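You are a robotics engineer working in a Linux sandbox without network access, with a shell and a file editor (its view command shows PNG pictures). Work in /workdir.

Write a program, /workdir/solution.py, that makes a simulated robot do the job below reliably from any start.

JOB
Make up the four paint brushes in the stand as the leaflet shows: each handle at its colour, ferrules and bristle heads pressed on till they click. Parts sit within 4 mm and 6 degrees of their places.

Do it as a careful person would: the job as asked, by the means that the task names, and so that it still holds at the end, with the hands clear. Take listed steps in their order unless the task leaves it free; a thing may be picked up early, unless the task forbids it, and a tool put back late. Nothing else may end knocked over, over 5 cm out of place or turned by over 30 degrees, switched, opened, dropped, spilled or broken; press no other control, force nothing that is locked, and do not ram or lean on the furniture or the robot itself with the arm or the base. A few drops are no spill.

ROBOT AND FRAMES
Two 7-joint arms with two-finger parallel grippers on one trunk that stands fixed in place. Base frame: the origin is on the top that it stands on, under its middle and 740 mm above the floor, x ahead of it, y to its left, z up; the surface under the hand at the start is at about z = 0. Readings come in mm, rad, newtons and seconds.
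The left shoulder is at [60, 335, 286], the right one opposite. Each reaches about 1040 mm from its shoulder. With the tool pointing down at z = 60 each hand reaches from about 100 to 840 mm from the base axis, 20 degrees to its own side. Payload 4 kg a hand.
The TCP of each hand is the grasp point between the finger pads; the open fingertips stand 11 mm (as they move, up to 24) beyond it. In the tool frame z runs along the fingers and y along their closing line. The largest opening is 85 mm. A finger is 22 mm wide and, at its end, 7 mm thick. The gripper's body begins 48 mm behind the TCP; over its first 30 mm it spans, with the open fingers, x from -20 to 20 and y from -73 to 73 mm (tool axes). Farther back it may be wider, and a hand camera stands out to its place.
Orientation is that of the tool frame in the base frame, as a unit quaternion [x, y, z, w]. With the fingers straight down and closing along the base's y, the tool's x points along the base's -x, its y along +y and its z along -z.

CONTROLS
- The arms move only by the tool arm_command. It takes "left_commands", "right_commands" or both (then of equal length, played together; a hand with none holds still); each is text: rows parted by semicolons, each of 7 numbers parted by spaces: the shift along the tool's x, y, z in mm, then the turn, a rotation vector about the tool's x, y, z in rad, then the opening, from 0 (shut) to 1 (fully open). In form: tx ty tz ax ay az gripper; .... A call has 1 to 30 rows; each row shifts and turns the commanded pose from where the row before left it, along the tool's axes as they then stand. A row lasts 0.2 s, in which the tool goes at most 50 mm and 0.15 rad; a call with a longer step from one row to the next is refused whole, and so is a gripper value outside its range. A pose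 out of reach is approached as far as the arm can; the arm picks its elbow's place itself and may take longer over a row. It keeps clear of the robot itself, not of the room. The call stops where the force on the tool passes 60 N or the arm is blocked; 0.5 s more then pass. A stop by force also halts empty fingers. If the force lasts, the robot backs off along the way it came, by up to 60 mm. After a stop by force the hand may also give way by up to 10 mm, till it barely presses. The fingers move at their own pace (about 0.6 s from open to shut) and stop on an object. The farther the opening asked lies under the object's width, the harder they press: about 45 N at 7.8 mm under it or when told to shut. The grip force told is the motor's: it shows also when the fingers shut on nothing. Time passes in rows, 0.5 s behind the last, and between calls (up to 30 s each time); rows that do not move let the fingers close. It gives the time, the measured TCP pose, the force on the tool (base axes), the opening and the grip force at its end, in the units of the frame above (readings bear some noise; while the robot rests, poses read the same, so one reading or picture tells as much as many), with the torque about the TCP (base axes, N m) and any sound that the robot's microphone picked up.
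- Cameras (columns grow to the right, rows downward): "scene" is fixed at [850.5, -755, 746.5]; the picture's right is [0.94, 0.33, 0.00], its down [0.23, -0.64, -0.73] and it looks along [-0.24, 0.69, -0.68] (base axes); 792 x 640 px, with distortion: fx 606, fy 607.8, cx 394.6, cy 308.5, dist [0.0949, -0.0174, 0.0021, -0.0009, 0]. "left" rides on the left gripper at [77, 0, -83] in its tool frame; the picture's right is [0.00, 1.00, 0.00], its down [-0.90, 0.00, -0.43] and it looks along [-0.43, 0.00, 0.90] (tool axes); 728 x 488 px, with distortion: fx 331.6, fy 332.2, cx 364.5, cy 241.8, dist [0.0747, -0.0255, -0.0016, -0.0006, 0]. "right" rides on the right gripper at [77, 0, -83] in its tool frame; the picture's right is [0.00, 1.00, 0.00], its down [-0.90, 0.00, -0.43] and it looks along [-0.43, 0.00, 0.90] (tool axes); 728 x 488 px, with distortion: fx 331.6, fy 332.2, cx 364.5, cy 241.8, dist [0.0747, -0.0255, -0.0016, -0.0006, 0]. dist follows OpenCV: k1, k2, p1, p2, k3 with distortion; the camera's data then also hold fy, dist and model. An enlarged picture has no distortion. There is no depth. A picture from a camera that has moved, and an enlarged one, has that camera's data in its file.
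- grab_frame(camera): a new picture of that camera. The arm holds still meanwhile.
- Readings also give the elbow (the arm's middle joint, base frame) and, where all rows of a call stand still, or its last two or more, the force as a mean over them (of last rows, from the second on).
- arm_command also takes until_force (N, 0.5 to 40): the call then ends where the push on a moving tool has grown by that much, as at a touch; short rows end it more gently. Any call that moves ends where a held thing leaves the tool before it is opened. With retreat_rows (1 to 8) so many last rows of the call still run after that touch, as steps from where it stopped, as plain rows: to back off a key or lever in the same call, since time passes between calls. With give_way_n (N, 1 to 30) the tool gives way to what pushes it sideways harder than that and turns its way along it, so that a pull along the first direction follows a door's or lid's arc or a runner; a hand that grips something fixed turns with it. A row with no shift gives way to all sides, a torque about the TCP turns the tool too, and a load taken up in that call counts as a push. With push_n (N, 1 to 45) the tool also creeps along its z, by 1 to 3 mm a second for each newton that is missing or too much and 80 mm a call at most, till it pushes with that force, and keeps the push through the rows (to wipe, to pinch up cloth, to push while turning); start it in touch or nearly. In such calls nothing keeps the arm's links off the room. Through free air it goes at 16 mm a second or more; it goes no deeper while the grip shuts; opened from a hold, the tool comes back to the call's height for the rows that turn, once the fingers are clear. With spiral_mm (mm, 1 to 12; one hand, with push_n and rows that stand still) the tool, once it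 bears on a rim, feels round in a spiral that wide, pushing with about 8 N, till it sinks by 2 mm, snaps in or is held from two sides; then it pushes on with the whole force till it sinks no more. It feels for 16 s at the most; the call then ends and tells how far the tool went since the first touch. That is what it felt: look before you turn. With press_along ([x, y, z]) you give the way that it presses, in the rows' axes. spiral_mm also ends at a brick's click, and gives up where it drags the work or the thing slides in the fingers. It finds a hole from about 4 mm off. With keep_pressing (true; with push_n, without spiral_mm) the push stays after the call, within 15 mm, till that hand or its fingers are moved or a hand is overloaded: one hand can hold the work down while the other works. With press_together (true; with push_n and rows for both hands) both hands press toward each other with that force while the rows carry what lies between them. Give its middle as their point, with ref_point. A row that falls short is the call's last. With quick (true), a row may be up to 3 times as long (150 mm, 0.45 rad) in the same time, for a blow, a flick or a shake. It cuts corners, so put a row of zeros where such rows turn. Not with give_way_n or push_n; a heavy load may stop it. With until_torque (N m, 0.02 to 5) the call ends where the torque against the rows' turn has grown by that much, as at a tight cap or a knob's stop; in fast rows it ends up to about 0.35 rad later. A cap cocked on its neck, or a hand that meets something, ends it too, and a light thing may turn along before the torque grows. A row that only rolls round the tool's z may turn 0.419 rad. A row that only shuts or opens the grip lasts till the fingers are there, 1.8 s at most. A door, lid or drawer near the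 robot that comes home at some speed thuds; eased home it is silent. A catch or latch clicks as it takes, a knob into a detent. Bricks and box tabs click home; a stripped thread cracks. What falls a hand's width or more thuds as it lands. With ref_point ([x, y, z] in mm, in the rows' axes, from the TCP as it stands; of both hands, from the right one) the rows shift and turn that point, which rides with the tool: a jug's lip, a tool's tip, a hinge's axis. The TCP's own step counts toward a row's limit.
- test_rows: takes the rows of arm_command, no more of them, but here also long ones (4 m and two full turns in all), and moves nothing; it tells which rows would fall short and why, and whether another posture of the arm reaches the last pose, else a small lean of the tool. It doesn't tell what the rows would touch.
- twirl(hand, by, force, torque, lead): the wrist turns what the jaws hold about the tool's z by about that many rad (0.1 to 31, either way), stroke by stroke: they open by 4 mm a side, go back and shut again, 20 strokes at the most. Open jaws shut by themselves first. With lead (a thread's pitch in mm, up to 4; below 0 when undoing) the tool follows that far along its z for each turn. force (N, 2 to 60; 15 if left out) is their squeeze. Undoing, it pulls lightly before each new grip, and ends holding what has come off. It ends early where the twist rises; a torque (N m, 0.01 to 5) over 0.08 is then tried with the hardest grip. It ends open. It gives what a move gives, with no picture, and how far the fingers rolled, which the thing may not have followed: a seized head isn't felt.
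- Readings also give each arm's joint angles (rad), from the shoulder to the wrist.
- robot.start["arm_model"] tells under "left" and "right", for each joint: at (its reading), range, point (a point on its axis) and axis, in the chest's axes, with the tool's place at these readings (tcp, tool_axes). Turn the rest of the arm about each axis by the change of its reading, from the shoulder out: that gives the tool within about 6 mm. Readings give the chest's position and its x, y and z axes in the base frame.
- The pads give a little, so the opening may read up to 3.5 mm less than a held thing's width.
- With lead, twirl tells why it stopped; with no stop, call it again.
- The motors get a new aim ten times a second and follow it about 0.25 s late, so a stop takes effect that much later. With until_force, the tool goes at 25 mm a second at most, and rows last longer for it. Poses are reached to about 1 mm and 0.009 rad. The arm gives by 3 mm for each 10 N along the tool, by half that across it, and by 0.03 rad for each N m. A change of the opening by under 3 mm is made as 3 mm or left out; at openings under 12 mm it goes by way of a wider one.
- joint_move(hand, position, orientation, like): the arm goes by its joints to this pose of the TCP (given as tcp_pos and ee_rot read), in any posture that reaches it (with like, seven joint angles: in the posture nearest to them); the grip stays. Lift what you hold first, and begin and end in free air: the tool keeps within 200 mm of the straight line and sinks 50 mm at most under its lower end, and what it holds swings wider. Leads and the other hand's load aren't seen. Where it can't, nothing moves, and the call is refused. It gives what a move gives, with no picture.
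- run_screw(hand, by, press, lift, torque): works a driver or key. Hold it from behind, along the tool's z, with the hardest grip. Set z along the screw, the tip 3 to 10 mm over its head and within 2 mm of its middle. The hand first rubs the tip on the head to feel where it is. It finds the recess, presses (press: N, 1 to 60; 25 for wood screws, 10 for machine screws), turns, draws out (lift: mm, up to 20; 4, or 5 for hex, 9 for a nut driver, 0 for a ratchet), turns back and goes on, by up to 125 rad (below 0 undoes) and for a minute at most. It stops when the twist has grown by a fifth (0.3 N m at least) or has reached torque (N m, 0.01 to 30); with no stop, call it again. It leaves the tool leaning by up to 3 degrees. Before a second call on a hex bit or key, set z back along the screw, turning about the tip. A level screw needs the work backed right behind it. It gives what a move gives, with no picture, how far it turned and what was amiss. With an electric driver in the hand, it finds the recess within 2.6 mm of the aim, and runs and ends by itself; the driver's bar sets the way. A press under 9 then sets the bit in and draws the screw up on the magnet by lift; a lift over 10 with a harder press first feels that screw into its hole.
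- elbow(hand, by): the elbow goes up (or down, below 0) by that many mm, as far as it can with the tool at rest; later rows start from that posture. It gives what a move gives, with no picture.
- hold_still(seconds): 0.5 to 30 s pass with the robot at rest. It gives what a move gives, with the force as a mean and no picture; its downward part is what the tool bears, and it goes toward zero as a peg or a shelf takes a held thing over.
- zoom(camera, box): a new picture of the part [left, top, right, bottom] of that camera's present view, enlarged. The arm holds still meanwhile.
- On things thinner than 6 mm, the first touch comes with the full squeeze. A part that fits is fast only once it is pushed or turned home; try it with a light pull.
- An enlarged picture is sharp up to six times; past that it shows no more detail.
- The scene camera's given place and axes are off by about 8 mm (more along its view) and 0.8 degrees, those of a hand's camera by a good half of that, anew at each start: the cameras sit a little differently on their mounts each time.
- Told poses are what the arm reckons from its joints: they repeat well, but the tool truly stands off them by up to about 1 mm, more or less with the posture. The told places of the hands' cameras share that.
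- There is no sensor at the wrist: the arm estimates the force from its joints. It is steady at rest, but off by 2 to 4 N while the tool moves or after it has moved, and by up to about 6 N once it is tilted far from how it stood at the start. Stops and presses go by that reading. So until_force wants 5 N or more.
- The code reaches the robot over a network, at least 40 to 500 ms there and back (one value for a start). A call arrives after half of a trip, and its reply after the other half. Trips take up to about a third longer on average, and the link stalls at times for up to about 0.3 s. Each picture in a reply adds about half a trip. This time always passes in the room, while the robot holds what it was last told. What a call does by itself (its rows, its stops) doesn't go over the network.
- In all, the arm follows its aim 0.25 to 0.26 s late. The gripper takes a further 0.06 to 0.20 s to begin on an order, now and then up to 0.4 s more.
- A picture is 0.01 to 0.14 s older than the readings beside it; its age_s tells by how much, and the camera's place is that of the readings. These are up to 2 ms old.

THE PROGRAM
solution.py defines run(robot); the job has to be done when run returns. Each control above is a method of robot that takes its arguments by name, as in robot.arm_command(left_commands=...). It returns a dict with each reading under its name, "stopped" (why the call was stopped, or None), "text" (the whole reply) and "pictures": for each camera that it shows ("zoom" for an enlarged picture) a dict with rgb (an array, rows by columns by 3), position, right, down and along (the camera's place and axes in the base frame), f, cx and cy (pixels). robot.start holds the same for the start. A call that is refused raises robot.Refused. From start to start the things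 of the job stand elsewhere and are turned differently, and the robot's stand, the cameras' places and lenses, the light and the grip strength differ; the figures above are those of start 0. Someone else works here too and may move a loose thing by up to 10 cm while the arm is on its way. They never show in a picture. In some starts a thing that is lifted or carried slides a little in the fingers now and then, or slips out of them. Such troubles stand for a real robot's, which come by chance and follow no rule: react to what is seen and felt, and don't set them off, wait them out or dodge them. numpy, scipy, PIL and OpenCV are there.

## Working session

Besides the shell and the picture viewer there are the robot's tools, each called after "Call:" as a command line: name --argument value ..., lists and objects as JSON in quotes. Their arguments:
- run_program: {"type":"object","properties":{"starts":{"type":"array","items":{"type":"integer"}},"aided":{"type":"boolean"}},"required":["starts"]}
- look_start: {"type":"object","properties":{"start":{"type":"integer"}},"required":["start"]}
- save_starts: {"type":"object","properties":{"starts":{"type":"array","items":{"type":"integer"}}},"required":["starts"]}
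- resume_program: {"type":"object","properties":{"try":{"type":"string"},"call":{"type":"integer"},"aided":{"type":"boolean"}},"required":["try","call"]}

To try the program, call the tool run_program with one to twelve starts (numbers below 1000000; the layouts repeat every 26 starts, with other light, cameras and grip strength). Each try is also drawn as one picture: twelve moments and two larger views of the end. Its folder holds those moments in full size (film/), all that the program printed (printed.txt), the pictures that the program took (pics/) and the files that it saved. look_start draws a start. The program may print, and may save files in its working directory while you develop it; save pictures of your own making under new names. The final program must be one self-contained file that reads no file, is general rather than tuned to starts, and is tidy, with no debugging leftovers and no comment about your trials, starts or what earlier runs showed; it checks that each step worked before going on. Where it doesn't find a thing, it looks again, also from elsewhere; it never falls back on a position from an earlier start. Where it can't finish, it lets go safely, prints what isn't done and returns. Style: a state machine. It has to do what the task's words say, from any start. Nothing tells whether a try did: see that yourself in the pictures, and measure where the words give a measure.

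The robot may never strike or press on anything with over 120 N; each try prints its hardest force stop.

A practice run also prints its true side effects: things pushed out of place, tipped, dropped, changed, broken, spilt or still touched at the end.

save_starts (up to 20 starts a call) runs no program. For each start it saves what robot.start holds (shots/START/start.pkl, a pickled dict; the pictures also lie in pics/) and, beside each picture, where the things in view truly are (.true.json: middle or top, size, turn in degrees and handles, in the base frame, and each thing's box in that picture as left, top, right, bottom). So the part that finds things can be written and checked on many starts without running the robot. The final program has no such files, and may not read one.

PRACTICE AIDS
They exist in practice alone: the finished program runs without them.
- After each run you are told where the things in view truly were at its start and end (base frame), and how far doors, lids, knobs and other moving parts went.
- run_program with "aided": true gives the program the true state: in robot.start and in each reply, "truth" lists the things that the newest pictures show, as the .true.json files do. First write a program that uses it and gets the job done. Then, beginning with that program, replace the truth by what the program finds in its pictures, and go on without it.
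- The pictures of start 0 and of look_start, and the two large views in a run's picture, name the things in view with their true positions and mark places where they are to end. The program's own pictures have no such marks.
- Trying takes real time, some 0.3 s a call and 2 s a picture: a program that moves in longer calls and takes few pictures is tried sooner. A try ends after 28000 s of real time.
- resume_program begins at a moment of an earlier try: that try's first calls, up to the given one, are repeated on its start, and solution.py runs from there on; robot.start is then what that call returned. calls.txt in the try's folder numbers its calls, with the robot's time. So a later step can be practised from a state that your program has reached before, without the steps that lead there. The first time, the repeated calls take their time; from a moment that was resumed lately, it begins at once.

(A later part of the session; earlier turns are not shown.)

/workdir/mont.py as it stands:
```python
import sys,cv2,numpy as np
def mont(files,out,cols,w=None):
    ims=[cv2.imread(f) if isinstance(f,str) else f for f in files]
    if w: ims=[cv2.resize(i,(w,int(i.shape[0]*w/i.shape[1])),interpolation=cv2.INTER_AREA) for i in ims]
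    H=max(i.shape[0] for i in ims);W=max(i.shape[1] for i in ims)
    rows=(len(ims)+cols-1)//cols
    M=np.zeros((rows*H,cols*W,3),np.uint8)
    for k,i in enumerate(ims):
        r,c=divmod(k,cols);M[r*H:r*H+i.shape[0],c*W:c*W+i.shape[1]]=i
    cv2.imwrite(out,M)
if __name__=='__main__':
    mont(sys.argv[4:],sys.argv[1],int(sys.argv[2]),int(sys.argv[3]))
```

```bash
cd /workdir && cat src/b_shapes.py; cat dev/hooks.py build.py ed.py lg.sh trc.sh dev/t14.py dev/t10.py
```

```text
# ---------------------------------------------------------------- the things

EDGE = np.dtype([("middle", float, 3), ("half", float, 3), ("faces", float, (2, 3)),
                 ("crease", float), ("weight", float), ("gain", float, 3)])
PATCH = np.dtype([("place", float, 3), ("normal", float, 3), ("looks", int, 2)])

# Brightness, redness and yellowness against the board's: the usual values and their spreads.
LOOKS = {
    "blue": ((-0.35, -0.48, -0.55), (0.6, 0.16, 0.18)),
    "orange": ((-0.15, 0.28, 0.16), (0.45, 0.07, 0.09)),
    "yellow": ((-0.2, 0.08, 0.66), (0.6, 0.08, 0.22)),
    "red": ((-0.65, 0.92, -0.1), (0.6, 0.25, 0.2)),
    "tin": ((0.1, -0.12, -0.27), (0.8, 0.06, 0.07)),
    "plug": ((-0.8, -0.07, -0.24), (0.45, 0.06, 0.07)),
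    "plug side": ((-1.3, 0.05, 0.0), (0.35, 0.12, 0.2)),
    "bristle": ((0.0, 0.0, 0.03), (0.35, 0.05, 0.08)),
    "bristle side": ((-0.7, 0.11, 0.17), (0.28, 0.06, 0.08)),
    "wood": ((-0.5, 0.14, 0.0), (0.5, 0.07, 0.1)),
    "plate": ((-0.55, -0.17, -0.24), (0.5, 0.06, 0.07)),
    "hole": ((-1.7, 0.0, -0.1), (0.4, 0.3, 0.3)),
}
LOOK_NAMES = list(LOOKS)

BOARD_TOP, STAND_TOP = 9.0, 70.0
SOCKETS = {"blue": -125.0, "orange": -25.0, "yellow": 60.0, "red": 128.0}
GROOVES = np.array([22.4, 27.4])


def edge(a, b, faces, crease=1.0, weight=1.0, piece=7.0, gain=(1, 1, 1)):
    """An edge between two faces, in short pieces; crease tells how well it shows inside the outline."""
    count = max(1, round(norm(b - a) / piece))
    half = (b - a) / count / 2
    return np.array([(a + (2 * k + 1) * half, half, faces, crease, weight, gain) for k in range(count)], EDGE)


def loop(corners, face, **options):
    """The border of a figure on a face."""
    return np.concatenate([edge(a, b, (face, face), **options) for a, b in zip(corners, np.roll(corners, -1, 0))])


def section(z, width, thickness, radius=0.0):
    """The corners of a rectangle round the z axis, rounded if it has a radius."""
    corners = []
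    for quarter, (x, y) in enumerate(((1, 1), (-1, 1), (-1, -1), (1, -1))):
        for angle in np.radians(90 * quarter + np.array((0, 30, 60, 90) if radius else (0,))):
            corners.append((x * (width / 2 - radius) + radius * np.cos(angle),
                            y * (thickness / 2 - radius) + radius * np.sin(angle), z))
    return np.array(corners)


def loft(*sections, marked=None, **options):
    """The edges of the body through these sections; its colour changes at the height `marked`."""
    rings = np.array([section(*numbers) for numbers in sections])
    onward = np.roll(rings, -1, 1)
    sides = unit(np.cross(onward[1:] - rings[:-1], rings[1:] - onward[:-1]))
    cap = np.broadcast_to(Z, sides[:1].shape)
    layers = np.concatenate([-cap, sides, cap])
    lines = [(rings[k, j], onward[k, j], layers[k:k + 2, j]) for k, j in np.ndindex(rings.shape[:2])]
    lines += [(rings[k, j], rings[k + 1, j], sides[k, [j - 1, j]]) for k, j in np.ndindex(sides.shape[:2])]
    creases = [1.0 if a[2] == b[2] == marked else 0.8 * (faces[0] @ faces[1] < 0.6) for a, b, faces in lines]
    return np.concatenate([edge(*line, crease, **options) for line, crease in zip(lines, creases)])


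def patches(places, normal, look, side_look=""):
    """Spots of a face, with their look where it faces up and where it stands; None is any look."""
    looks = [-1 if name is None else LOOK_NAMES.index(name or look) for name in (look, side_look)]
    return np.array([(place, normal, looks) for place in places], PATCH)


def on_faces(xs, y, zs, *looks):
    return np.concatenate([patches(itertools.product(xs, [side * y], zs), side * Y, *looks) for side in (-1, 1)])


@dataclass(eq=False)
class Rest:
    """A way in which a thing rests on the board, and a spot of a telling look that then shows."""
    pose: np.ndarray
    spot: tuple
    look: str
    yaws: np.ndarray


@dataclass(eq=False)
class Shape:
    """core hides the shape's own edges; body is what must not be run into."""
    edges: np.ndarray
    patches: np.ndarray
    core: Boxes
    body: Boxes
    rests: list
    shiny: bool = False

    @cached_property
    def height(self):
        return self.body.corners()[:, 2].max()

    @cached_property
    def width(self):
        return 2 * self.body.halves[:, 0].max()


def lying(thickness):
    return shift(z=BOARD_TOP + thickness / 2) @ turn(X, 90)


def on_edge(width):
    return shift(z=BOARD_TOP + width / 2) @ turn(Y, -90)


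STANDING = shift(z=BOARD_TOP)
FULL_TURN, HALF_TURN = np.arange(0, 360, 6), np.arange(0, 180, 6)


def stand_shape():
    """The stand on its board; x runs to the front, y from the blue socket to the red one."""
    edges = [loft((14.8, 47, 329), (STAND_TOP, 48, 329.5), piece=20, weight=0.5),
             loft((10, 100, 350), (14.5, 100, 350), piece=20, weight=0.5),
             loop(section(BOARD_TOP, 330, 860) + 50 * X, Z, piece=30, weight=0.3)]
    spots = [patches(itertools.product([-17], range(-150, 151, 60), [STAND_TOP]), Z, "wood"),
             patches(itertools.product([42], range(-150, 151, 60), [14.5]), Z, "plate")]
    for colour, y in SOCKETS.items():
        edges += [loop(section(STAND_TOP, 17, 28) + y * Y, Z), loop(section(70.8, 9.2, 28.2) + (16.5, y, 0), Z)]
        spots += [patches([(16.5, y + along, 70.8) for along in (-7, 0, 7)], Z, colour),
                  patches([(0, y, STAND_TOP)], Z, "hole")]
    body = Boxes.of((-24, 24, -165, 165, 9, STAND_TOP), (-50, 50, -175, 175, 9, 14.5))
    rest = Rest(np.eye(4), (16.5, SOCKETS["yellow"], 70.8), "yellow", np.arange(0, 360, 1.5))
    return Shape(np.concatenate(edges), np.concatenate(spots), Boxes.of((-23, 23, -163, 163, 16, 68)), body, [rest])


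def handle_shape(colour, width):
    """In each part's frame x is its width, y its thickness, and z runs up from its lower end."""
    hue_gain = 0.4 / norm(LOOKS[colour][0][1:])
    grip = loft((0, 10, 7, 2.5), (3, 15.8, 10.5, 4), (10, 23.5, 14, 5), (22, 26.2, 15, 5.5), (50, 26.6, 15.5, 5.5),
                (75, 22.3, 14.5, 5), (95, 19, 13.5, 5), (110, 18.7, 13.5, 5), (121, 22.5, 13.5, 5),
                (136, width - 1, 16.8, 5), (148, width, 16.8, 5), marked=148, piece=9, gain=(0.15, hue_gain, hue_gain))
    tenon = loft((148, width - 4.2, 12.6), (160, width - 4.2, 12.6), (163, width - 7.5, 9.3))
    spots = np.r_[on_faces([0], 7, range(28, 125, 16), colour),
                  on_faces(np.linspace(-0.4, 0.4, 5) * width, 8.4, [142], colour)]
    body = Boxes.of((-13.3, 13.3, -7.7, 7.7, 0, 125), (-width / 2, width / 2, -8.4, 8.4, 125, 163))
    core = Boxes.of((3 - width / 2, width / 2 - 3, -6.5, 6.5, 137, 147), (4 - width / 2, width / 2 - 4, -5, 5, 147, 160))
    rests = [Rest(lying(17), (0, 7, 80), colour, FULL_TURN)]
    return Shape(np.r_[grip, tenon[tenon["middle"][:, 2] > 148]], spots, core, body, rests)


def ferrule_shape(width):
    width -= 0.2
    edges = np.r_[loft((0, width, 16.9), (34, width, 16.9)),
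                  loop(section(34, width - 3, 13.9), Z, weight=0.4), loop(section(0, width - 3, 13.9), -Z, weight=0.4)]
    xs = np.linspace(-0.4, 0.4, 5) * width
    spots = np.r_[on_faces(xs, 8.45, (4, 17, 31), "tin", None),
                  patches(itertools.product(xs, (-7.7, 7.7), [34]), Z, "tin", None),
                  patches(itertools.product(xs, (-7.7, 7.7), [0]), -Z, "tin", None),
                  patches(itertools.product([width / 2], (-4, 4), (5, 17, 29)), X, "tin", None),
                  patches(itertools.product([-width / 2], (-4, 4), (5, 17, 29)), -X, "tin", None)]
    rests = [Rest(lying(17), (0, 8.45, 17), "tin", HALF_TURN), Rest(STANDING, (0, 7.7, 34), "tin", HALF_TURN),
             Rest(on_edge(width), (width / 2, 0, 17), "tin", HALF_TURN)]
    return Shape(edges, spots, Boxes.of(), Boxes.of((-width / 2, width / 2, -8.45, 8.45, 0, 34)), rests, shiny=True)


@lru_cache(maxsize=None)
def head_shape(width):
    edges = loft((0, width - 3.1, 8.2), (4.9, width, 12.5), (18, width, 12.5), (47, width, 12.4), (66, width, 6.9),
                 marked=18)
    xs = np.linspace(-0.38, 0.38, 4) * width
    spots = np.r_[on_faces(xs, 6.2, (11, 15), "plug", "plug side"), on_faces(xs, 6.2, (24, 42), "bristle", "bristle side"),
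                  patches([(x, 4.9, 56) for x in xs], Y + 0.3 * Z, "bristle", "bristle side"),
                  patches([(x, -4.9, 56) for x in xs], 0.3 * Z - Y, "bristle", "bristle side"),
                  patches([(width / 2, 0, z) for z in (8, 14)], X, "plug", "plug side"),
                  patches([(width / 2, 0, z) for z in (26, 46)], X, "bristle", "bristle side")]
    rests = [Rest(lying(12.5), (0, 6.2, 11), "plug", FULL_TURN), Rest(STANDING, (0, 4.9, 56), "bristle side", FULL_TURN),
             Rest(on_edge(width), (width / 2, 0, 11), "plug", FULL_TURN)]
    body = Boxes.of((-width / 2, width / 2, -6.25, 6.25, 0, 50), (-width / 2, width / 2, -4.5, 4.5, 50, 68))
    return Shape(edges, spots, Boxes.of(), body, rests)


# The fixed things, in the board's frame, which is the stand's too; only the robot's base is in its own.
STAND = stand_shape()
BOARD = Boxes.of((-115, 215, -430, 430, -20, BOARD_TOP))
RACK = Boxes.of((134, 142.3, 12, 373, 0, 19), (157.7, 166, 12, 373, 0, 19),
                (134, 166, 12, 20, 0, 19), (134, 166, 365, 373, 0, 19))
TABLE = Boxes.of((-630, 255, -780, 780, -60, 0))
WALLS = Boxes.of((-800, -650, -900, 900, 0, 1200), (-800, 600, 780, 900, 0, 1200))
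LEAFLET_ZONE = Boxes.of((-200, 0, -335, 365, 0, 305)).at(shift(x=-125) @ turn(Y, -24.5))
ROBOT_BASE = Boxes.of((-80, 70, -70, 70, 0, 1200), (5, 115, 280, 390, 0, 330), (5, 115, -390, -280, 0, 330))


@dataclass(frozen=True)
class Kind:
    """How a kind of part is held and seated; but for the thickness, all lengths run along its axis.

    seat: its lower end above its carrier's. depth: how far it overlaps its carrier.
    entered: the height over its seat below which it is past the rim.
    top_holds: the fingertips' heights for seating it. side_holds: where to take it by its sides.
    """
    thickness: float
    seat: float
    depth: float
    entered: float
    top_holds: tuple
    side_holds: tuple


HANDLE = Kind(16.8, 20.0, 50.0, 4.0, (135,), (46, 34, 22))
FERRULE = Kind(16.9, 148.0, 15.0, 7.5, (13, 20), (15, 8, 23))
HEAD = Kind(12.5, 15.0, 19.0, 16.0, (25, 31), (24, 11, 35, 46, 56))


@dataclass(eq=False)
class Part:
    """pose is None while the part is not found. grooves sums up the signs that it is the right way up.

    It is seated once it rests on its brush, and home once it has clicked or needs no click.
    failures are the grasps of it that came to nothing.
    """
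    name: str
    kind: Kind
    colour: str
    width: float
    shape: Shape
    carrier: "Part" = None
    offset: float = 0.0
    pose: np.ndarray = None
    grooves: float = 0.0
    seated: bool = False
    home: bool = False
    failures: tuple = ()
    regrips: int = 0

    @property
    def middle(self):
        return moved(self.pose, self.shape.height / 2 * Z)

    @property
    def level(self):
        """The height of its lower end in the finished brush."""
        return self.kind.seat + (self.carrier.level if self.carrier else 0)

    def boxes(self):
        return self.shape.body.at(self.pose)


def make_parts():
    """All parts, in the leaflet's order."""
    handles, ferrules, heads = [], [], []
    for colour, size, width in (("blue", "double", 80), ("orange", "wide", 66), ("yellow", "medium", 54),
                                ("red", "narrow", 29)):
        handles.append(Part(f"{colour} handle", HANDLE, colour, 26.6, handle_shape(colour, width)))
        ferrules.append(Part(f"{size} ferrule", FERRULE, colour, width, ferrule_shape(width), handles[-1]))
        slots = ((("first twin", 36.5, -19.6), ("second twin", 36.5, 19.6)) if size == "double"
                 else ((size, width - 4.5, 0.0),))
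        heads += [Part(f"{name} head", HEAD, colour, across, head_shape(across), ferrules[-1], offset)
                  for name, across, offset in slots]
    return handles + ferrules + heads


# ---- development hooks
import time, pickle, builtins, os, resource
cv2.setNumThreads(1)
np.set_printoptions(precision=1, suppress=True, linewidth=200)
class DEV: log=None; truth={}; n=0; t0=time.time(); clock=0; job=None; calls=0; pics=0
def dev_log(*a):
    if DEV.log is None: DEV.log=open('log.txt','w')
    builtins.print(*[('%.2f'%x if isinstance(x,float) else x) for x in a], file=DEV.log, flush=True)
def print(*a):
    dev_log('!!!', *a); builtins.print(*a)
def dev_state(job, state):
    DEV.job=job
    dev_log('==', state.name, job.part and job.part.name, job.arm and job.arm.name, 'real %d cpu %d clock %d call %d rss %d'%(time.time()-DEV.t0, time.process_time(), DEV.clock, DEV.calls, resource.getrusage(0).ru_maxrss/1024))
def dev_reply(arm, r):
    DEV.clock=r.get('clock',0); DEV.calls+=r is not arm.robot.start
    extra=[l[:170] for l in r['text'].split('\n') if l and not l.startswith(('left_','right_','chest','clock')) and 'joints allow' not in l and 'as much as was asked' not in l and not l.startswith('stops so far')]
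    with open('trace.txt','a') as f: builtins.print(DEV.calls,arm.name[0],arm.tool[:3,3],'z',np.round(arm.tool[:3,2],2).tolist(),'F',arm.force,'w',arm.opening,'q',np.round(arm.joints,2).tolist(),file=f)
    if extra and r is not arm.robot.start: dev_log('   >', arm.name[0], *extra)
def dev_picture(camera, r):
    DEV.calls+=1; DEV.pics+=1
    th=r.get('truth') or []
    for t in th: DEV.truth[t['name']]=[u for u in th if u['name']==t['name']]
def dev_draw(view,shape,T,crop=300):
    im=view.rgb[...,::-1].copy()
    e=visible_edges(shape,T,view)[0]
    a=view.project(moved(T,e['middle']-e['half']*.5))[0];b=view.project(moved(T,e['middle']+e['half']*.5))[0]
    for p,q in zip(a,b): cv2.line(im,tuple((p*16).round().astype(int)),tuple((q*16).round().astype(int)),(0,255,0),1,cv2.LINE_AA,4)
    return cv2.resize(im,(im.shape[1]*480//im.shape[0],480),interpolation=cv2.INTER_AREA)
def dev_fit(tag, part, f, views):
    DEV.n+=1; err=''
    name=part.name if part else 'brush stand'
    c=moved(f.pose,Z*(f.shape.height/2 if part else 40))
    ts=[t for k,v in DEV.truth.items() for t in v if all(w in k for w in name.split()[-2:])]
    B=DEV.job.bench.board
    if ts:
        t=min(ts,key=lambda t:norm(c-t['centre']));err='err %s tilt %.1f/%s'%((c-t['centre'])@B[:3,:3],np.degrees(np.arccos(np.clip(f.pose[2,2],-1,1))),t.get('tilt'))
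    dev_log('   fit %d'%DEV.n, tag, name, 'merit %.2f share %.2f firm %.2f col %.2f seen %d'%(f.merit,f.share,f.firmness,f.colour,f.seen), 'at',moved(inv(B),c), err, 'g%.1f'%part.grooves if part and part.kind is FERRULE else '')
    os.makedirs('fits',exist_ok=True)
    if tag!='found' and views:
        cv2.imwrite('fits/%03d_%s.jpg'%(DEV.n,tag),np.hstack([dev_draw(v,f.shape,f.pose) for v in views[:3]]))
    pickle.dump(dict(tag=tag,name=name,pose=f.pose,guess=part and part.pose,B=B,stand=DEV.job.bench.stand,truth=ts,
        arms={a.name:(a.tool,a.joints,a.opening,a.grip,a.load and a.load.name) for a in DEV.job.bench.arms},
        parts=[(p.name,p.pose,p.seated) for p in DEV.job.bench.parts],
        views=[dict(n=v.serial,f=v.f,c=v.centre,pose=v.pose,bl=(v.blockers.middles,v.blockers.axes,v.blockers.halves),tint=v.tint,doubt=v.doubt) for v in views]),open('fits/%03d.pkl'%DEV.n,'wb'))
import sys,glob,re
parts=[open(f).read().strip('\n') for f in sorted(glob.glob('/workdir/src/*.py'))]
s='\n\n\n'.join(parts)+'\n'
if 'final' in sys.argv: s=''.join(l for l in s.splitlines(True) if not l.rstrip().endswith('#DEV'))
else: s+=open('/workdir/dev/hooks.py').read()
open('/workdir/solution.py','w').write(s);compile(s,'solution.py','exec');print(len(s.splitlines()),'lines')
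def edit(name,*pairs):
    p=[f for f in __import__('glob').glob('/workdir/src/*.py')+__import__('glob').glob('/workdir/dev/*.py') if name in f.split('/')[-1]][0];s=open(p).read()
    for pair in pairs:
        if len(pair)==2:
            a,b=pair
            assert s.count(a)==1,(s.count(a),a)
            s=s.replace(a,b)
        else:
            a,z,b=pair
            assert s.count(a)==1,(s.count(a),a)
            i=s.index(a);j=s.index(z,i) if z else len(s)
            s=s[:i]+b+s[j:]
    open(p,'w').write(s)
#!/bin/bash
# lg.sh run pattern before after
sed 's/merit/m/;s/share/s/;s/firm/f/;s/ col/ c/;s/real [0-9]* cpu [0-9]* //;s/ rss.*//' runs/$1/log.txt | grep -v -E "^(ease|== (CARRY|PRESS|LET_GO|CHOOSE))" | grep -E -B${3:-6} -A${4:-8} -m${5:-3} "$2" | cut -c1-190
#!/bin/bash
awk -v a=$2 -v b=$3 '$1>=a && $1<=b' /workdir/runs/$1/trace.txt | sed 's/  */ /g;s/, / /g'
exec(open('/workdir/dev/lab.py').read())
b=truth_bench(0);big=[];ds=[]
for run in sorted(glob.glob(sys.argv[1])):
    B=pickle.load(open(run+'/fits/001.pkl','rb'))['B'];last={};g=[];cur={}
    for l in open(run+'/trace.txt'):
        a=b.arms[l.split()[1]=='r'];q=np.array(eval(l.split(' q ')[1]));T,e=a.chain.forward(q);p=a.chain.posture(T)
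        w=moved(T,-a.chain.hand*Z)-a.chain.shoulder;line=unit(w);up=unit(Z-line*line[2])
        S=lambda e:np.arctan2((e-a.chain.shoulder)@np.cross(line,up),(e-a.chain.shoulder)@up)*a.side
        sw=S(e);L=a.chain.links(T,e);cur[a]=L;n=int(l.split()[0])
        g.append((L.gap(WALLS.at(B),300),L.gap(LEAFLET_ZONE.at(B),300),L.gap(Boxes.of((-80,70,-70,70,0,1200)),300),L.gap(cur.get(b.other(a),Boxes.of()),300),n))
        if a in last:
            ds.append(sw-last[a][0])
            if abs(sw-last[a][0])>.6: big.append((run[5:],n,a.name,'%.2f->%.2f plan %.2f'%(last[a][0],sw,S(a.chain.forward(p[1])[1]) if p else 9),last[a][1],q))
        last[a]=sw,q
    g=np.array(g);print(run,'wall/leaflet/mast/other',*['%d@%d'%(g[:,k].min(),g[g[:,k].argmin(),4]) for k in range(4)])
print(len(big))
for x in big[::max(1,len(big)//14)]: print(*x)
exec(open('/workdir/dev/lab.py').read())
for s in map(int,sys.argv[1:]):
    b=truth_bench(s);P=Planner(b);out=[];t0=time.time()
    for p in b.parts:
        if p.pose is None: out.append(p.name+' unseen');p.pose=b.place_of(p);p.seated=True;continue
        g=P.grasp(p,True);txt=''
        if not g:
            g=P.grasp(p,False)
            if g:
                g.arm.opening=g.hold.width;T=P.set_down_pose(g.arm,p,g.hold.tool);txt='SHIFT %.1f '%g.cost
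                if T is None: txt+='NOPLACE';g=None
                else: p.pose=T;g=P.grasp(p,True)
        if g:
            txt+='%s%.1f'%(g.arm.name[0],g.cost)
            if not is_top_hold(g.hold.tool):
                m=P.meeting(g.arm,p,g.hold);txt+=' m%.1f z%d'%(m[0],moved(m[1],Z*p.shape.height/2)[2]) if m else ' NOMEET'
        else: txt+='NONE %s'%moved(inv(b.board),p.middle).round()
        if s<3 or not g or g.cost>3.5 or 'S' in txt or 'NO' in txt: out.append(p.name[:2]+p.name.split()[-1][:2]+' '+txt)
        p.pose=b.place_of(p);p.seated=True
    print(s,'%.0fs'%(time.time()-t0),*out,sep=' | ',flush=True)
```

```bash
cd /workdir && ls runs | tail -25; ls runs/014_start2* | head -20; cat dev/lab.py | head -70
```

```text
011_start0
011_start17
011_start25
011_start4
011_start6
011_start8
012_start0
013_start1
013_start2
013_start3
013_start4
013_start5
013_start6
013_start7
013_start8
014_start1
014_start10
014_start11
014_start12
014_start13
014_start14
014_start15
014_start16
014_start2
014_start9
calls.txt
film
film.png
fits
log.txt
pics
printed.txt
solution.py
trace.txt
import sys,pickle,time,glob,json
sys.path.insert(0,'/workdir')
for f in ('a_geometry','b_shapes','c_vision','d_arm','e_bench','f_planner'): exec(compile(open(f'/workdir/src/{f}.py').read(),f,'exec'))
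from mont import mont
np.set_printoptions(precision=2,suppress=True,linewidth=200)
def told(p): return pose(np.column_stack([p['right'],p['down'],p['along']]),p['position'])
def ortho_fix(T):
    T=T.copy();T[:3,:3]=Rotation.from_matrix(T[:3,:3]).as_matrix();return T
def st(T):
    s=to_step(T);return np.r_[s[:3],np.degrees(s[3:])]
def draw(view,items,scale=1,crop=None):
    im=cv2.resize(view.rgb[...,::-1],None,fx=scale,fy=scale,interpolation=cv2.INTER_CUBIC)
    allp=[]
    for shape,T,col in items:
        e=visible_edges(shape,T,view)[0]
        a=(view.project(moved(T,e['middle']-e['half']*.6))[0]+.5)*scale-.5;b=(view.project(moved(T,e['middle']+e['half']*.6))[0]+.5)*scale-.5
        allp.append(a)
        for p,q in zip(a,b): cv2.line(im,tuple((p*16).round().astype(int)),tuple((q*16).round().astype(int)),col,1,cv2.LINE_AA,4)
    if crop:
        p=np.concatenate(allp)
        if len(p):
            c=(p.min(0)+p.max(0))/2;h=np.ptp(p,axis=0).max()*.62+8
            im=cv2.warpAffine(im,np.array([[1,0,h-c[0]],[0,1,h-c[1]]]).round(),(int(2*h),int(2*h)))
        im=cv2.resize(im,(crop,crop),interpolation=cv2.INTER_AREA)
    return im
def load(s):
    d=pickle.load(open(f'/workdir/runs/011_start{s}/data.pkl','rb'))
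    for x in d['data']:
        bl=Boxes.of()
        for n,(T,e,o) in x['arms'].items(): bl+=(finger_boxes(round(o)) if n==x['cam'] else hand_boxes(o)).at(T)
        x['view']=View(x['pic'],ortho_fix(told(x['pic'])),bl)
    t=[t for t in d['truth'] if t['name']=='brush stand'][0]
    d['B']=shift(*t['centre'][:2])@turn(Z,t['yaw']-90)
    return d
def solve_dims(make,P,free,obs,reach,width,sig=3.0):
    """obs: list of [key,pose,views,slack]; one Gauss-Newton step over dims with poses marginalised."""
    A=np.eye(len(free))/sig**2;b=np.zeros(len(free));cache={};back=[];tot=[0,0]
    for o in obs:
        key,T,views,slack=o
        if key not in cache:
            S=make(P,key);D=[]
            for k in free:
                Q=dict(P);Q[k]+=1e-5;D.append((make(Q,key).edges['middle']-S.edges['middle'])/1e-5)
            cache[key]=S,np.stack(D,2)
        S,D=cache[key]
        sm=[x for v in views if (x:=edge_samples(S,T,T,v,reach))]
        if not sm: continue
        w,J,tg,sg,ch=map(np.concatenate,zip(*sm))
        r=tg[:,BINS];h=w*sg[:,BINS]*np.exp(-.5*(r/width)**2);tot[0]+=h.sum();tot[1]+=w.sum();h=h/4/width**2
        K=np.einsum('ni,nik->nk',J[:,:3],D[ch])
        H=J.T@(J*h[:,None])+np.diag(slack**-2.);C=J.T@(K*h[:,None]);g=J.T@(h*r)
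        A+=K.T@(K*h[:,None])-C.T@inv(H)@C;b+=K.T@(h*r)-C.T@inv(H)@g;back.append((o,H,C,g))
    d=np.linalg.solve(A,b)
    for k,x in zip(free,d): P[k]+=x
    for o,H,C,g in back: o[1]=o[1]@from_step(inv(H)@(g-C@d))
    return tot[0]/tot[1],np.sqrt(np.diag(inv(A)))
def loadcal(s):
    d=load(s);c=pickle.load(open('/workdir/dev/cal.pkl','rb'))[s];d['B']=c['B']
    for x in d['data']: x['view'].pose=x['view'].pose@c[x['cam']]
    return d
def loadfull(s):
    d=loadcal(s);B=d['B'];tint={}
    for x in d['data']:
        v=x['view']
        if x['tag'] in('cal','stand'):
            p=moved(B,[(u,w,9) for u in(-75,65,90) for w in range(-200,201,20)]);p=p[v.shows(p)]
            tint.setdefault(x['cam'],[]).append(np.median(v.sample(v.project(p)[0],2),0))
    for x in d['data']:
        v=x['view'];x['view']=View(x['pic'],v.pose,v.blockers+(STAND.body+RACK).at(B).grown(-1),np.median(tint[x['cam']],0))
    return d
```

```bash
cd /workdir && cat src/c_vision.py
```

```text
# ---------------------------------------------------------------- seeing

DIRECTIONS = 8
COLOUR_AXES = np.array([[1 / 3, 1 / 3, 1 / 3], [1, -1, 0], [0, 1, -1]], np.float32)
LOOK_TABLE = np.array(list(LOOKS.values()), np.float32)


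def likeness(colours, looks):
    off = (colours - LOOK_TABLE[looks, 0]) / LOOK_TABLE[looks, 1]
    return 1 / (1 + (np.einsum("...k,...k->...", off, off) / 3.5) ** 2)


class View:
    """An undistorted picture with its camera's pose, true to `doubt` mm, and what stands in the way."""

    def __init__(self, picture, camera_pose, blockers, tint=0.0, doubt=0.01):
        self.rgb, self.f = picture["rgb"], picture["f"]
        self.centre = np.array([picture["cx"], picture["cy"]])
        self.size = np.array(self.rgb.shape[1::-1])
        self.pose, self.blockers, self.doubt = camera_pose, blockers, doubt
        self.colours = cv2.transform(np.log(self.rgb.astype(np.float32) + 12), COLOUR_AXES) - np.float32(tint)
        self.tint, self.serial = tint, DEV.pics  #DEV

    def behind(self, boxes):
        """The same view with more things in the way."""
        view = copy.copy(self)
        view.blockers += boxes
        return view

    @property
    def eye(self):
        return self.pose[:3, 3]

    @cached_property
    def sketch(self):
        """Byte maps for the coarse search: one for each look, then edges by their direction."""
        smooth = cv2.GaussianBlur(self.colours, (0, 0), 0.7)
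        maps = [(255 * likeness(smooth, k)).astype(np.uint8) for k in range(len(LOOKS))]
        dx, dy = cv2.Sobel(smooth, -1, 1, 0) / 3, cv2.Sobel(smooth, -1, 0, 1) / 3
        doubled = np.einsum("ijk,ijk->ij", dx - dy, dx + dy) + 2j * np.einsum("ijk,ijk->ij", dx, dy)
        contrast = np.maximum(np.sqrt(np.abs(doubled)) - 0.04, 0)
        strength, direction = contrast / (contrast + 0.1), np.angle(-doubled)
        tolerance = max(1.0, 1.7 * self.f * abs(self.pose[2, 2]) / self.eye[2])
        disc = cv2.getStructuringElement(cv2.MORPH_ELLIPSE, (2 * round(tolerance) + 1,) * 2)
        for k in range(DIRECTIONS):
            along = strength * np.maximum(np.cos(direction - np.float32(2 * np.pi * k / DIRECTIONS)), 0) ** 2
            maps.append((255 * cv2.GaussianBlur(cv2.dilate(along, disc), (0, 0), tolerance / 2)).astype(np.uint8))
        return np.array(maps)

    def on_level(self, pixels, height):
        """The points at this height that the pixels show."""
        rays = np.c_[(pixels - self.centre) / self.f, np.ones(len(pixels))] @ self.pose[:3, :3].T
        return self.eye + rays * (height - self.eye[2]) / np.minimum(rays[:, 2:], -1e-3)

    def project(self, points):
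        """Pixels and depths."""
        local = (points - self.eye) @ self.pose[:3, :3]
        depth = np.maximum(local[..., 2], 1.0)
        return local[..., :2] / depth[..., None] * self.f + self.centre, depth

    def shows(self, points, border=3):
        pixels, _ = self.project(points)
        inside = ((pixels > border) & (pixels < self.size - 1 - border)).all(1)
        return inside & ~self.blockers.hide(points, self.eye)

    def sample(self, pixels, blur):
        grid = np.clip(pixels.reshape(len(pixels), -1, 2), 0, self.size - 1)
        left, top = np.maximum(grid.min((0, 1)) - 3 * blur, 0).astype(int)
        right, bottom = (grid.max((0, 1)) + 3 * blur + 2).astype(int)
        image = cv2.GaussianBlur(self.colours[top:bottom, left:right], (0, 0), blur)
        grid = (grid - (left, top)).astype(np.float32)
        values = cv2.remap(image, grid, None, cv2.INTER_LINEAR, borderMode=cv2.BORDER_REPLICATE)
        return values.reshape(*pixels.shape[:-1], 3)


def shown_lengths(edges, eye):
    """How much of each edge shows, in mm, from an eye given in the edges' frame."""
    sight = unit(eye[..., None, :] - edges["middle"])
    facing = (np.einsum("efi,...ei->...ef", edges["faces"], sight) > 0).sum(-1)
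    lengths = 2 * norm(np.cross(edges["half"], sight), axis=-1)
    return np.choose(facing, (0, 1, edges["crease"])) * edges["weight"] * lengths * (lengths > 1)


BINS = 20
OFFSETS = np.arange(-BINS, BINS + 1)
PULL = np.exp(-0.5 * ((OFFSETS[:, None] - OFFSETS) / 2.5) ** 2)


def visible_edges(shape, place, view):
    """The shape's edges that the view shows, each with the weight that it deserves there."""
    eye = moved(inv(place), view.eye)
    edges = shape.edges.copy()
    edges["weight"] = shown_lengths(edges, eye)
    edges = edges[edges["weight"] > 0]
    edges = edges[view.shows(moved(place, edges["middle"])) & ~shape.core.hide(edges["middle"], eye)]
    sight = unit(eye - edges["middle"])
    if shape.shiny:
        # Upright tin mirrors the board and barely shows; tin that faces up stands out by its hue.
        lit = ((edges["faces"] @ place[2, :3] > 0.6) & (np.einsum("efi,ei->ef", edges["faces"], sight) > 0)).any(1)
        edges["weight"][~lit] *= 0.3
        edges["gain"][lit] = (0.15, 1, 1)
    # Edges that fall together in the picture share their weight.
    across = unit(np.cross(edges["half"], sight))
    apart = edges["middle"][None] - edges["middle"][:, None]
    crowd = (across @ across.T) ** 8 * np.exp(-(np.einsum("ijk,ik->ij", apart, across) / 1.3) ** 2
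                                              - (np.einsum("ijk,ik->ij", apart, np.cross(across, sight)) / 4) ** 2)
    edges["weight"] = edges["weight"] ** 2 / (crowd @ edges["weight"])
    return edges, across


def edge_samples(shape, place, pivot_z, view, reach):
    """What the picture shows across each visible edge, within `reach` mm of it.

    Returns per edge: its weight; its outward way; how it moves with a step about the pivot;
    for each offset the place and the strength of the picture's edge that draws it from there;
    and how it moves with a sideways slip of the camera.
    """
    edges, across = visible_edges(shape, place, view)
    if not len(edges):
        return None
    pitch = reach / BINS
    grid = (edges["middle"][:, None, None] + edges["half"][:, None, None] * np.linspace(-0.8, 0.8, 5)[:, None, None]
            + across[:, None, None] * (np.arange(-BINS - 2, BINS + 3) * pitch)[:, None])
    pixels, depth = view.project(moved(place, grid))
    pixel_pitch = pitch * view.f / depth.mean()
    blur = max(0.8, 0.6 * pixel_pitch)
    profile = view.sample(pixels, blur).mean(1) * edges["gain"][:, None]
    profile = gaussian_filter1d(profile, max(0.3, 0.45 / pixel_pitch), axis=1, mode="nearest")
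    slope = norm(profile[:, 2:] - profile[:, :-2], axis=2) * max(1.0, 1.8 / pixel_pitch)
    before, here, after = slope[:, :-2], slope[:, 1:-1], slope[:, 2:]
    contrast = np.maximum(here - 0.025, 0) * (here > before) * (here >= after)
    strength = contrast / (contrast + 0.07)
    exact = (OFFSETS + 0.5 * (after - before) / np.maximum(2 * here - before - after, 1e-6)) * pitch
    drawn_by = (strength[:, None] * PULL).argmax(2)
    outward = across * np.sign((across * (edges["middle"] - shape.height / 2 * Z)).sum(1, keepdims=True))
    return (edges["weight"], outward, np.c_[across, np.cross(edges["middle"] - pivot_z * Z, across)],
            np.take_along_axis(exact, drawn_by, 1), np.take_along_axis(strength, drawn_by, 1),
            across @ place[:3, :3].T @ view.pose[:3, :2])


def colour_match(shape, place, views):
    """How well the shape's visible faces have their looks, from 0 to 1."""
    points, normals = moved(place, shape.patches["place"]), shape.patches["normal"] @ place[:3, :3].T
    upward, sideways = shape.patches["looks"].T
    looks = np.where(normals[:, 2] > 0.6, upward, sideways)
    matches = [[0.6]]
    for view in views:
        shown = (looks >= 0) & ((unit(view.eye - points) * normals).sum(1) > 0.2) & view.shows(points)
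        if shown.any():
            matches.append(likeness(view.sample(view.project(points[shown])[0], 0.8), looks[shown]))
    return np.concatenate(matches).mean()


@dataclass
class Fit:
    """A fitted pose. seen and matched are lengths of edge; firmness is the matched share on the worst side."""
    shape: Shape
    pose: np.ndarray
    seen: float = 0.0
    matched: float = 0.0
    firmness: float = 0.0
    colour: float = 0.0
    covariance: np.ndarray = None
    discount: float = 0.0

    def boxes(self):
        return self.shape.body.at(self.pose)

    @property
    def share(self):
        return self.matched / max(self.seen, 40.0)

    @property
    def outline(self):
        return (self.share + self.firmness) / 2

    @property
    def merit(self):
        return (2 * self.outline + self.colour) / 3 - self.discount


def fit(shape, guess, views, slack, reach, pivot_z=None):
    """The pose within about `reach` of the guess at which the shape's edges lie best on the views'.

    slack holds the standard deviations of the guess, about the point pivot_z on its axis.
    Many random starts run downhill at once; each view may slip sideways by its doubt.
    """
    random = np.random.default_rng(0)
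    pivot_z = shape.height / 2 if pivot_z is None else pivot_z
    slack = np.r_[slack, np.repeat([view.doubt for view in views], 2)]
    prior, state, place = np.diag(slack ** -2.0), np.zeros(len(slack)), guess
    edge_per_reading = 4.0
    grain = np.median([norm(view.eye - guess[:3, 3]) / view.f for view in views] or [1.0])
    sharpest = np.hypot(0.35, 0.9 * grain)
    for reach, starts in ((reach, 200), (min(reach, 4.0), 60), (2.0, 1)):
        samples = []
        for k, view in enumerate(views):
            slip = shift(*view.pose[:3, :2] @ state[6 + 2 * k:8 + 2 * k])
            if found := edge_samples(shape, slip @ place, pivot_z, view, reach):
                samples.append((*found[:-1], np.kron(np.eye(len(views))[k], found[-1])))
        if not samples:
            return Fit(shape, guess)
        weights, outward, moves, targets, strengths, slips = map(np.concatenate, zip(*samples))
        moves, readings, rows = np.c_[moves, slips], weights / edge_per_reading, np.arange(len(weights))
        scatter = inv(moves.T * weights @ moves / weights.sum() / (0.3 * reach) ** 2 + prior)
        steps = random.normal(size=(starts, len(slack))) @ np.linalg.cholesky(scatter).T
        steps *= (np.linspace(0, 1, starts) ** 0.3 / np.maximum(1, np.abs(steps @ moves.T).max(1) / reach))[:, None]
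        for width in np.geomspace(*np.maximum(sharpest, (0.25 * reach, 0.07 * reach)), 8):
            offsets = steps @ moves.T
            bins = np.clip(np.rint(offsets * BINS / reach), -BINS, BINS).astype(int) + BINS
            misses = targets[rows, bins] - offsets
            holds = readings * strengths[rows, bins] * np.exp(-0.5 * (misses / width) ** 2)
            scores = holds.sum(1) - 0.5 * (((steps + state) / slack) ** 2).sum(1)
            kept = np.argsort(-scores)[:max(1, int(0.75 * len(steps)))]
            steps, holds, misses = steps[kept], holds[kept], misses[kept]
            information = moves.T * holds[:, None] @ moves / width ** 2 + prior
            pull = (holds * misses) @ moves / width ** 2 - (steps + state) @ prior
            steps += np.linalg.solve(information, pull[..., None])[..., 0]
        state += steps[0]
        place = guess @ shift(z=pivot_z) @ from_step(state[:6]) @ shift(z=-pivot_z)
    matched = holds[0] * edge_per_reading
    sides = np.maximum(np.c_[outward, -outward], 0) ** 4
    return Fit(shape, place, weights.sum(), matched.sum(), ((matched @ sides + 6) / (weights @ sides + 10)).min(),
               colour_match(shape, place, views), inv(information[0])[:6, :6])


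def coarse_poses(shape, rest, view, allowed, count):
    """The likeliest (score, pose) pairs of a shape that rests in this way."""
    spot = moved(rest.pose, rest.spot)
    pixels = np.argwhere(view.sketch[LOOK_NAMES.index(rest.look)] > 110)[:, ::-1]
    seeds = view.on_level(pixels, spot[2])
    _, chosen = np.unique(seeds[:, :2] // 3 @ (1, 1e4), return_index=True)
    chosen = chosen[allowed(seeds[chosen])]
    chosen = chosen[view.shows(seeds[chosen])]
    pixels, seeds = pixels[chosen], seeds[chosen]
    turned = np.array([turn(Z, yaw) @ shift(*-spot) @ rest.pose for yaw in rest.yaws])
    upward = shape.patches["normal"] @ rest.pose[2, :3] > 0.6
    looks = np.where(upward, *shape.patches["looks"].T)
    tiles = seeds[:, :2] // 60 @ (1, 1e4)
    scores = np.zeros((len(seeds), len(turned)))
    for tile in np.unique(tiles):
        inside = tiles == tile
        if inside.sum() < 3:
            continue
        middle = seeds[inside].mean(0)
        places = shift(*middle) @ turned
        eyes = (inv(places) @ np.r_[view.eye, 1])[:, :3]
        lengths = shown_lengths(shape.edges, eyes).cumsum(1)
        picks = (lengths[:, None] < (np.linspace(0.01, 0.99, 40) * lengths[:, -1:])[..., None]).sum(2)
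        edges = shape.edges[picks]
        spots = np.broadcast_to(shape.patches["place"], (len(places), len(looks), 3))
        ends = np.concatenate([edges["middle"], spots, edges["middle"] + edges["half"]], 1)
        ends = view.project(ends @ places[:, :3, :3].transpose(0, 2, 1) + places[:, None, :3, 3])[0]
        directions = np.rint(np.angle((ends[:, -40:] - ends[:, :40]) @ (1, 1j)) / np.pi * DIRECTIONS).astype(int)
        layers = np.c_[len(LOOKS) + directions % DIRECTIONS, np.tile(np.maximum(looks, 0), (len(places), 1))]
        shown = ((unit(eyes[:, None] - spots) * shape.patches["normal"]).sum(2) > 0.2) & (looks >= 0)
        weights = np.c_[np.full(picks.shape, 0.65 / 40), 0.35 * shown / np.maximum(shown.sum(1, keepdims=True), 1)]
        offsets = np.rint(ends[:, :-40] - view.project(middle)[0]).astype(int)
        row = (1, view.size[0])
        cells = (pixels[inside] @ row)[:, None, None] + (offsets @ row + layers * view.size.prod())
        scores[inside] = np.einsum("syp,yp->sy", view.sketch.take(cells, mode="clip"), np.float32(weights / 255))
    found = []
    while len(found) < count and scores.max(initial=0) > 0.45:
        seed, yaw = np.unravel_index(scores.argmax(), scores.shape)
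        found.append((scores[seed, yaw], shift(*seeds[seed]) @ turned[yaw]))
        scores[norm(seeds - seeds[seed], axis=1) < 15] = 0
    return found


FAIR_MERIT, SURE_MERIT = 0.55, 0.71


def resting_poses(shape, place, ground):
    """The poses close to this one in which the shape lies still on the ground, a function for heights."""
    middle = moved(place, shape.height / 2 * Z)
    up = max((*place[:3, :3].T, *-place[:3, :3].T), key=lambda axis: axis[2])
    level = turn_onto(up, Z) @ shift(*-middle) @ place
    points = moved(level, shape.body.corners(9))
    supports = ground(points + middle)
    flat = np.r_[Z, points[:, 2].min() - np.percentile(supports, 30, method="lower")]
    planes = np.vstack([ConvexHull(np.c_[points[:, :2], supports - points[:, 2]]).equations, flat])
    planes = planes[planes[:, 2] > 0.75]
    balances = np.array([(0, 0), (4, 0), (-4, 0), (0, 4), (0, -4)])
    heights = -(balances @ planes[:, :2].T + planes[:, 3]) / planes[:, 2]
    heights[:, -1] = np.inf
    planes = np.vstack([planes[heights.argmin(1)], flat])
    distinct = [plane for k, plane in enumerate(planes) if (norm((planes[:k] - plane) * (25, 25, 0, 1), axis=1) > 1.5).all()]
    return [shift(*middle[:2], -plane[3] / plane[2]) @ turn_onto(Z, plane[:3]) @ level for plane in distinct]


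def resting_slack(place, along, about, height, tilt):
    upright = np.arange(3) == np.abs(place[2, :3]).argmax()
    return spread(np.where(upright, height, along), np.where(upright, about, tilt))


def fit_resting(shape, guess, views, ground, reach=8):
    """Fit a loose part: as it would rest on the ground, or else, at a discount, leaning on something."""
    fits = []
    for place in resting_poses(shape, guess, ground):
        play = (0.3, 0.3) if np.abs(place[2, :3]).max() > 0.999 else (1.0, 2.0)
        fits.append(fit(shape, place, views, resting_slack(place, reach / 2, reach, *play), reach))
    best = max(fits, key=lambda found: found.merit)
    if best.merit < SURE_MERIT:
        leaning = fit(shape, guess, views, spread(4, 9), reach)
        leaning.discount = 0.05
        best = max(best, leaning, key=lambda found: found.merit)
    return best


def search(shapes, views, ground, allowed):
    """Find one loose part for each entry of `shapes`; returns the fits of those that show."""
    fits, claims, sure = [], [], []

    def wanted(shape, rivals):
        return sum(rival.shape is shape for rival in rivals) < shapes.count(shape)

    def vacant(shape, place, rivals):
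        return wanted(shape, rivals) and all(shape.body.at(place).gap(rival.boxes()) > -4 for rival in rivals)

    def not_smaller(shape):
        return [claim for claim in sure if claim.shape.width >= shape.width or claim.shape.height != shape.height]

    def unexplained(points):
        return allowed(points) & ~Boxes.union(claim.boxes() for claim in sure).grown(2).hide(points, view.eye)

    for view in views:
        guesses = [(score, shape, place) for shape in dict.fromkeys(shapes) if wanted(shape, sure)
                   for rest in shape.rests for score, place in coarse_poses(shape, rest, view, unexplained, 25)]
        tries = dict.fromkeys(shapes, 0)
        for _, shape, place in sorted(guesses, key=lambda guess: -guess[0]):
            if tries[shape] < 6 and vacant(shape, place, not_smaller(shape)):
                tries[shape] += 1
                fits.append(fit_resting(shape, place, views, ground))
                fits[-1].discount += 0.3 * max(0, 1 - fits[-1].seen / (1.6 * (shape.width + shape.height)))
                claims = []
                for found in sorted(fits, key=lambda found: -found.merit):
                    if found.merit > FAIR_MERIT and vacant(found.shape, found.pose, claims):
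                        claims.append(found)
                sure = [claim for claim in claims if claim.merit > SURE_MERIT]
    search.fits = fits  #DEV
    return claims


def groove_sign(shape, place, views):
    """Above 0 if a ferrule shows its two grooves at its top end, below 0 if at the other."""
    xs = np.linspace(-0.4, 0.4, 17) * shape.width
    zs = np.r_[GROOVES, shape.height - GROOVES][:, None] + np.linspace(-2.4, 2.4, 17)
    total = 0.0
    for view in views:
        eye = moved(inv(place), view.eye) - shape.height / 2 * Z
        face = np.sign(eye[1]) * shape.body.halves[0, 1]
        points = moved(place, np.stack(np.broadcast_arrays(xs[:, None, None], face, zs), -1))
        columns = view.shows(points[:, :, 8].reshape(-1, 3)).reshape(len(xs), -1).all(1)
        if abs(unit(eye)[1]) > 0.25 and columns.sum() >= 3:
            brightness = view.sample(view.project(points[columns])[0], 0.6)[..., 0].mean(0)
            ridges = np.abs(2 * brightness[:, 5:-5] - brightness[:, :-10] - brightness[:, 10:]).max(1)
            top, bottom = ridges[:2].min(), ridges[2:].min()
            total += (top - bottom) / (top + bottom + 0.05)
    return total


def sight_stand(view):
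    """The stand's fit in one view, or None."""
    guesses = coarse_poses(STAND, STAND.rests[0], copy.copy(view), lambda points: norm(points, axis=1) < 1100, 3)
    fits = [fit(STAND, guess, [view], spread(8, 1), 12, STAND_TOP) for _, guess in guesses]
    fits = [found for found in fits if found.share > 0.55 and found.colour > 0.4 and found.seen > 400]
    return max(fits, key=lambda found: found.matched, default=None)


def levelled(stand):
    """The level pose of the stand that has its top's middle where this one has it."""
    return frame(Z, stand[:3, 1], moved(stand, STAND_TOP * Z) * (1, 1, 0))


def solve_mounts(sightings, guess):
    """The stand's pose and each camera's true pose in its told frame, from (camera, view, fit) sightings."""
    cameras = list(dict.fromkeys(camera for camera, _, _ in sightings))
    top = shift(z=STAND_TOP)
    arm_error = np.diag(spread(0.35, 0.06) ** 2)
    whiteners = [np.linalg.cholesky(inv(found.covariance + arm_error)).T for _, _, found in sightings]

    def unpack(numbers):
        stand, *errors = map(from_step, numbers.reshape(-1, 6))
        return guess @ stand, dict(zip(cameras, errors))

    def residuals(numbers):
        stand, errors = unpack(numbers)
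        misses = [whitener @ to_step(inv(stand @ top) @ view.pose @ errors[camera] @ inv(view.pose) @ found.pose @ top)
                  for whitener, (camera, view, found) in zip(whiteners, sightings)]
        slack = np.r_[spread((50, 50, 0.7), (0.06, 0.06, 10)), np.tile(spread(5, 0.4), len(cameras))]
        return np.concatenate([numbers / slack, *misses])

    plain = least_squares(residuals, np.zeros(6 + 6 * len(cameras))).x
    return unpack(least_squares(residuals, plain, loss="cauchy", f_scale=2.5).x)


class Camera:
    """A camera, fixed or on an arm. error is its true pose in its told frame; tint is the board's colour in it."""

    def __init__(self, robot, name, arm=None):
        self.robot, self.name, self.arm = robot, name, arm
        self.lens = robot.start["pictures"][name]
        self.mount = inv(self.carrier) @ self.told_pose(self.lens)
        self.error = np.eye(4)
        self.tint = np.array([5.1, 0.14, 0.31])

    @staticmethod
    def told_pose(picture):
        return frame(picture["along"], picture["down"], picture["position"])

    @property
    def carrier(self):
        return self.arm.tool if self.arm else np.eye(4)

    @property
    def pose(self):
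        return self.carrier @ self.mount @ self.error

    def look(self, blockers, points=None, doubt=0.01):
        """A view of the points, or of all that the camera takes in; None if they hardly show."""
        size = np.array(self.lens["rgb"].shape[1::-1])
        low, high = np.zeros(2), size
        if points is not None:
            local = moved(inv(self.pose), points)
            slopes = local[:, :2] / np.maximum(local[:, 2:], 1)
            square = np.minimum((slopes ** 2).sum(1, keepdims=True), 1.8)
            stretch = 1 + self.lens["dist"][0] * square + self.lens["dist"][1] * square ** 2
            pixels = slopes * stretch * self.lens["f"] + (self.lens["cx"], self.lens["cy"])
            if (((pixels > 0) & (pixels < size)).all(1) & ~blockers.hide(points, self.pose[:3, 3])).mean() < 0.15:
                return None
            low, high = np.maximum(pixels.min(0) - 8, 0), np.minimum(pixels.max(0) + 8, size)
        reply = self.robot.zoom(camera=self.name, box=[int(value) for value in (*low, *high)])
        dev_picture(self, reply)  #DEV
        picture = reply["pictures"]["zoom"]
        return View(picture, self.told_pose(picture) @ self.error, blockers, self.tint, doubt)
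```

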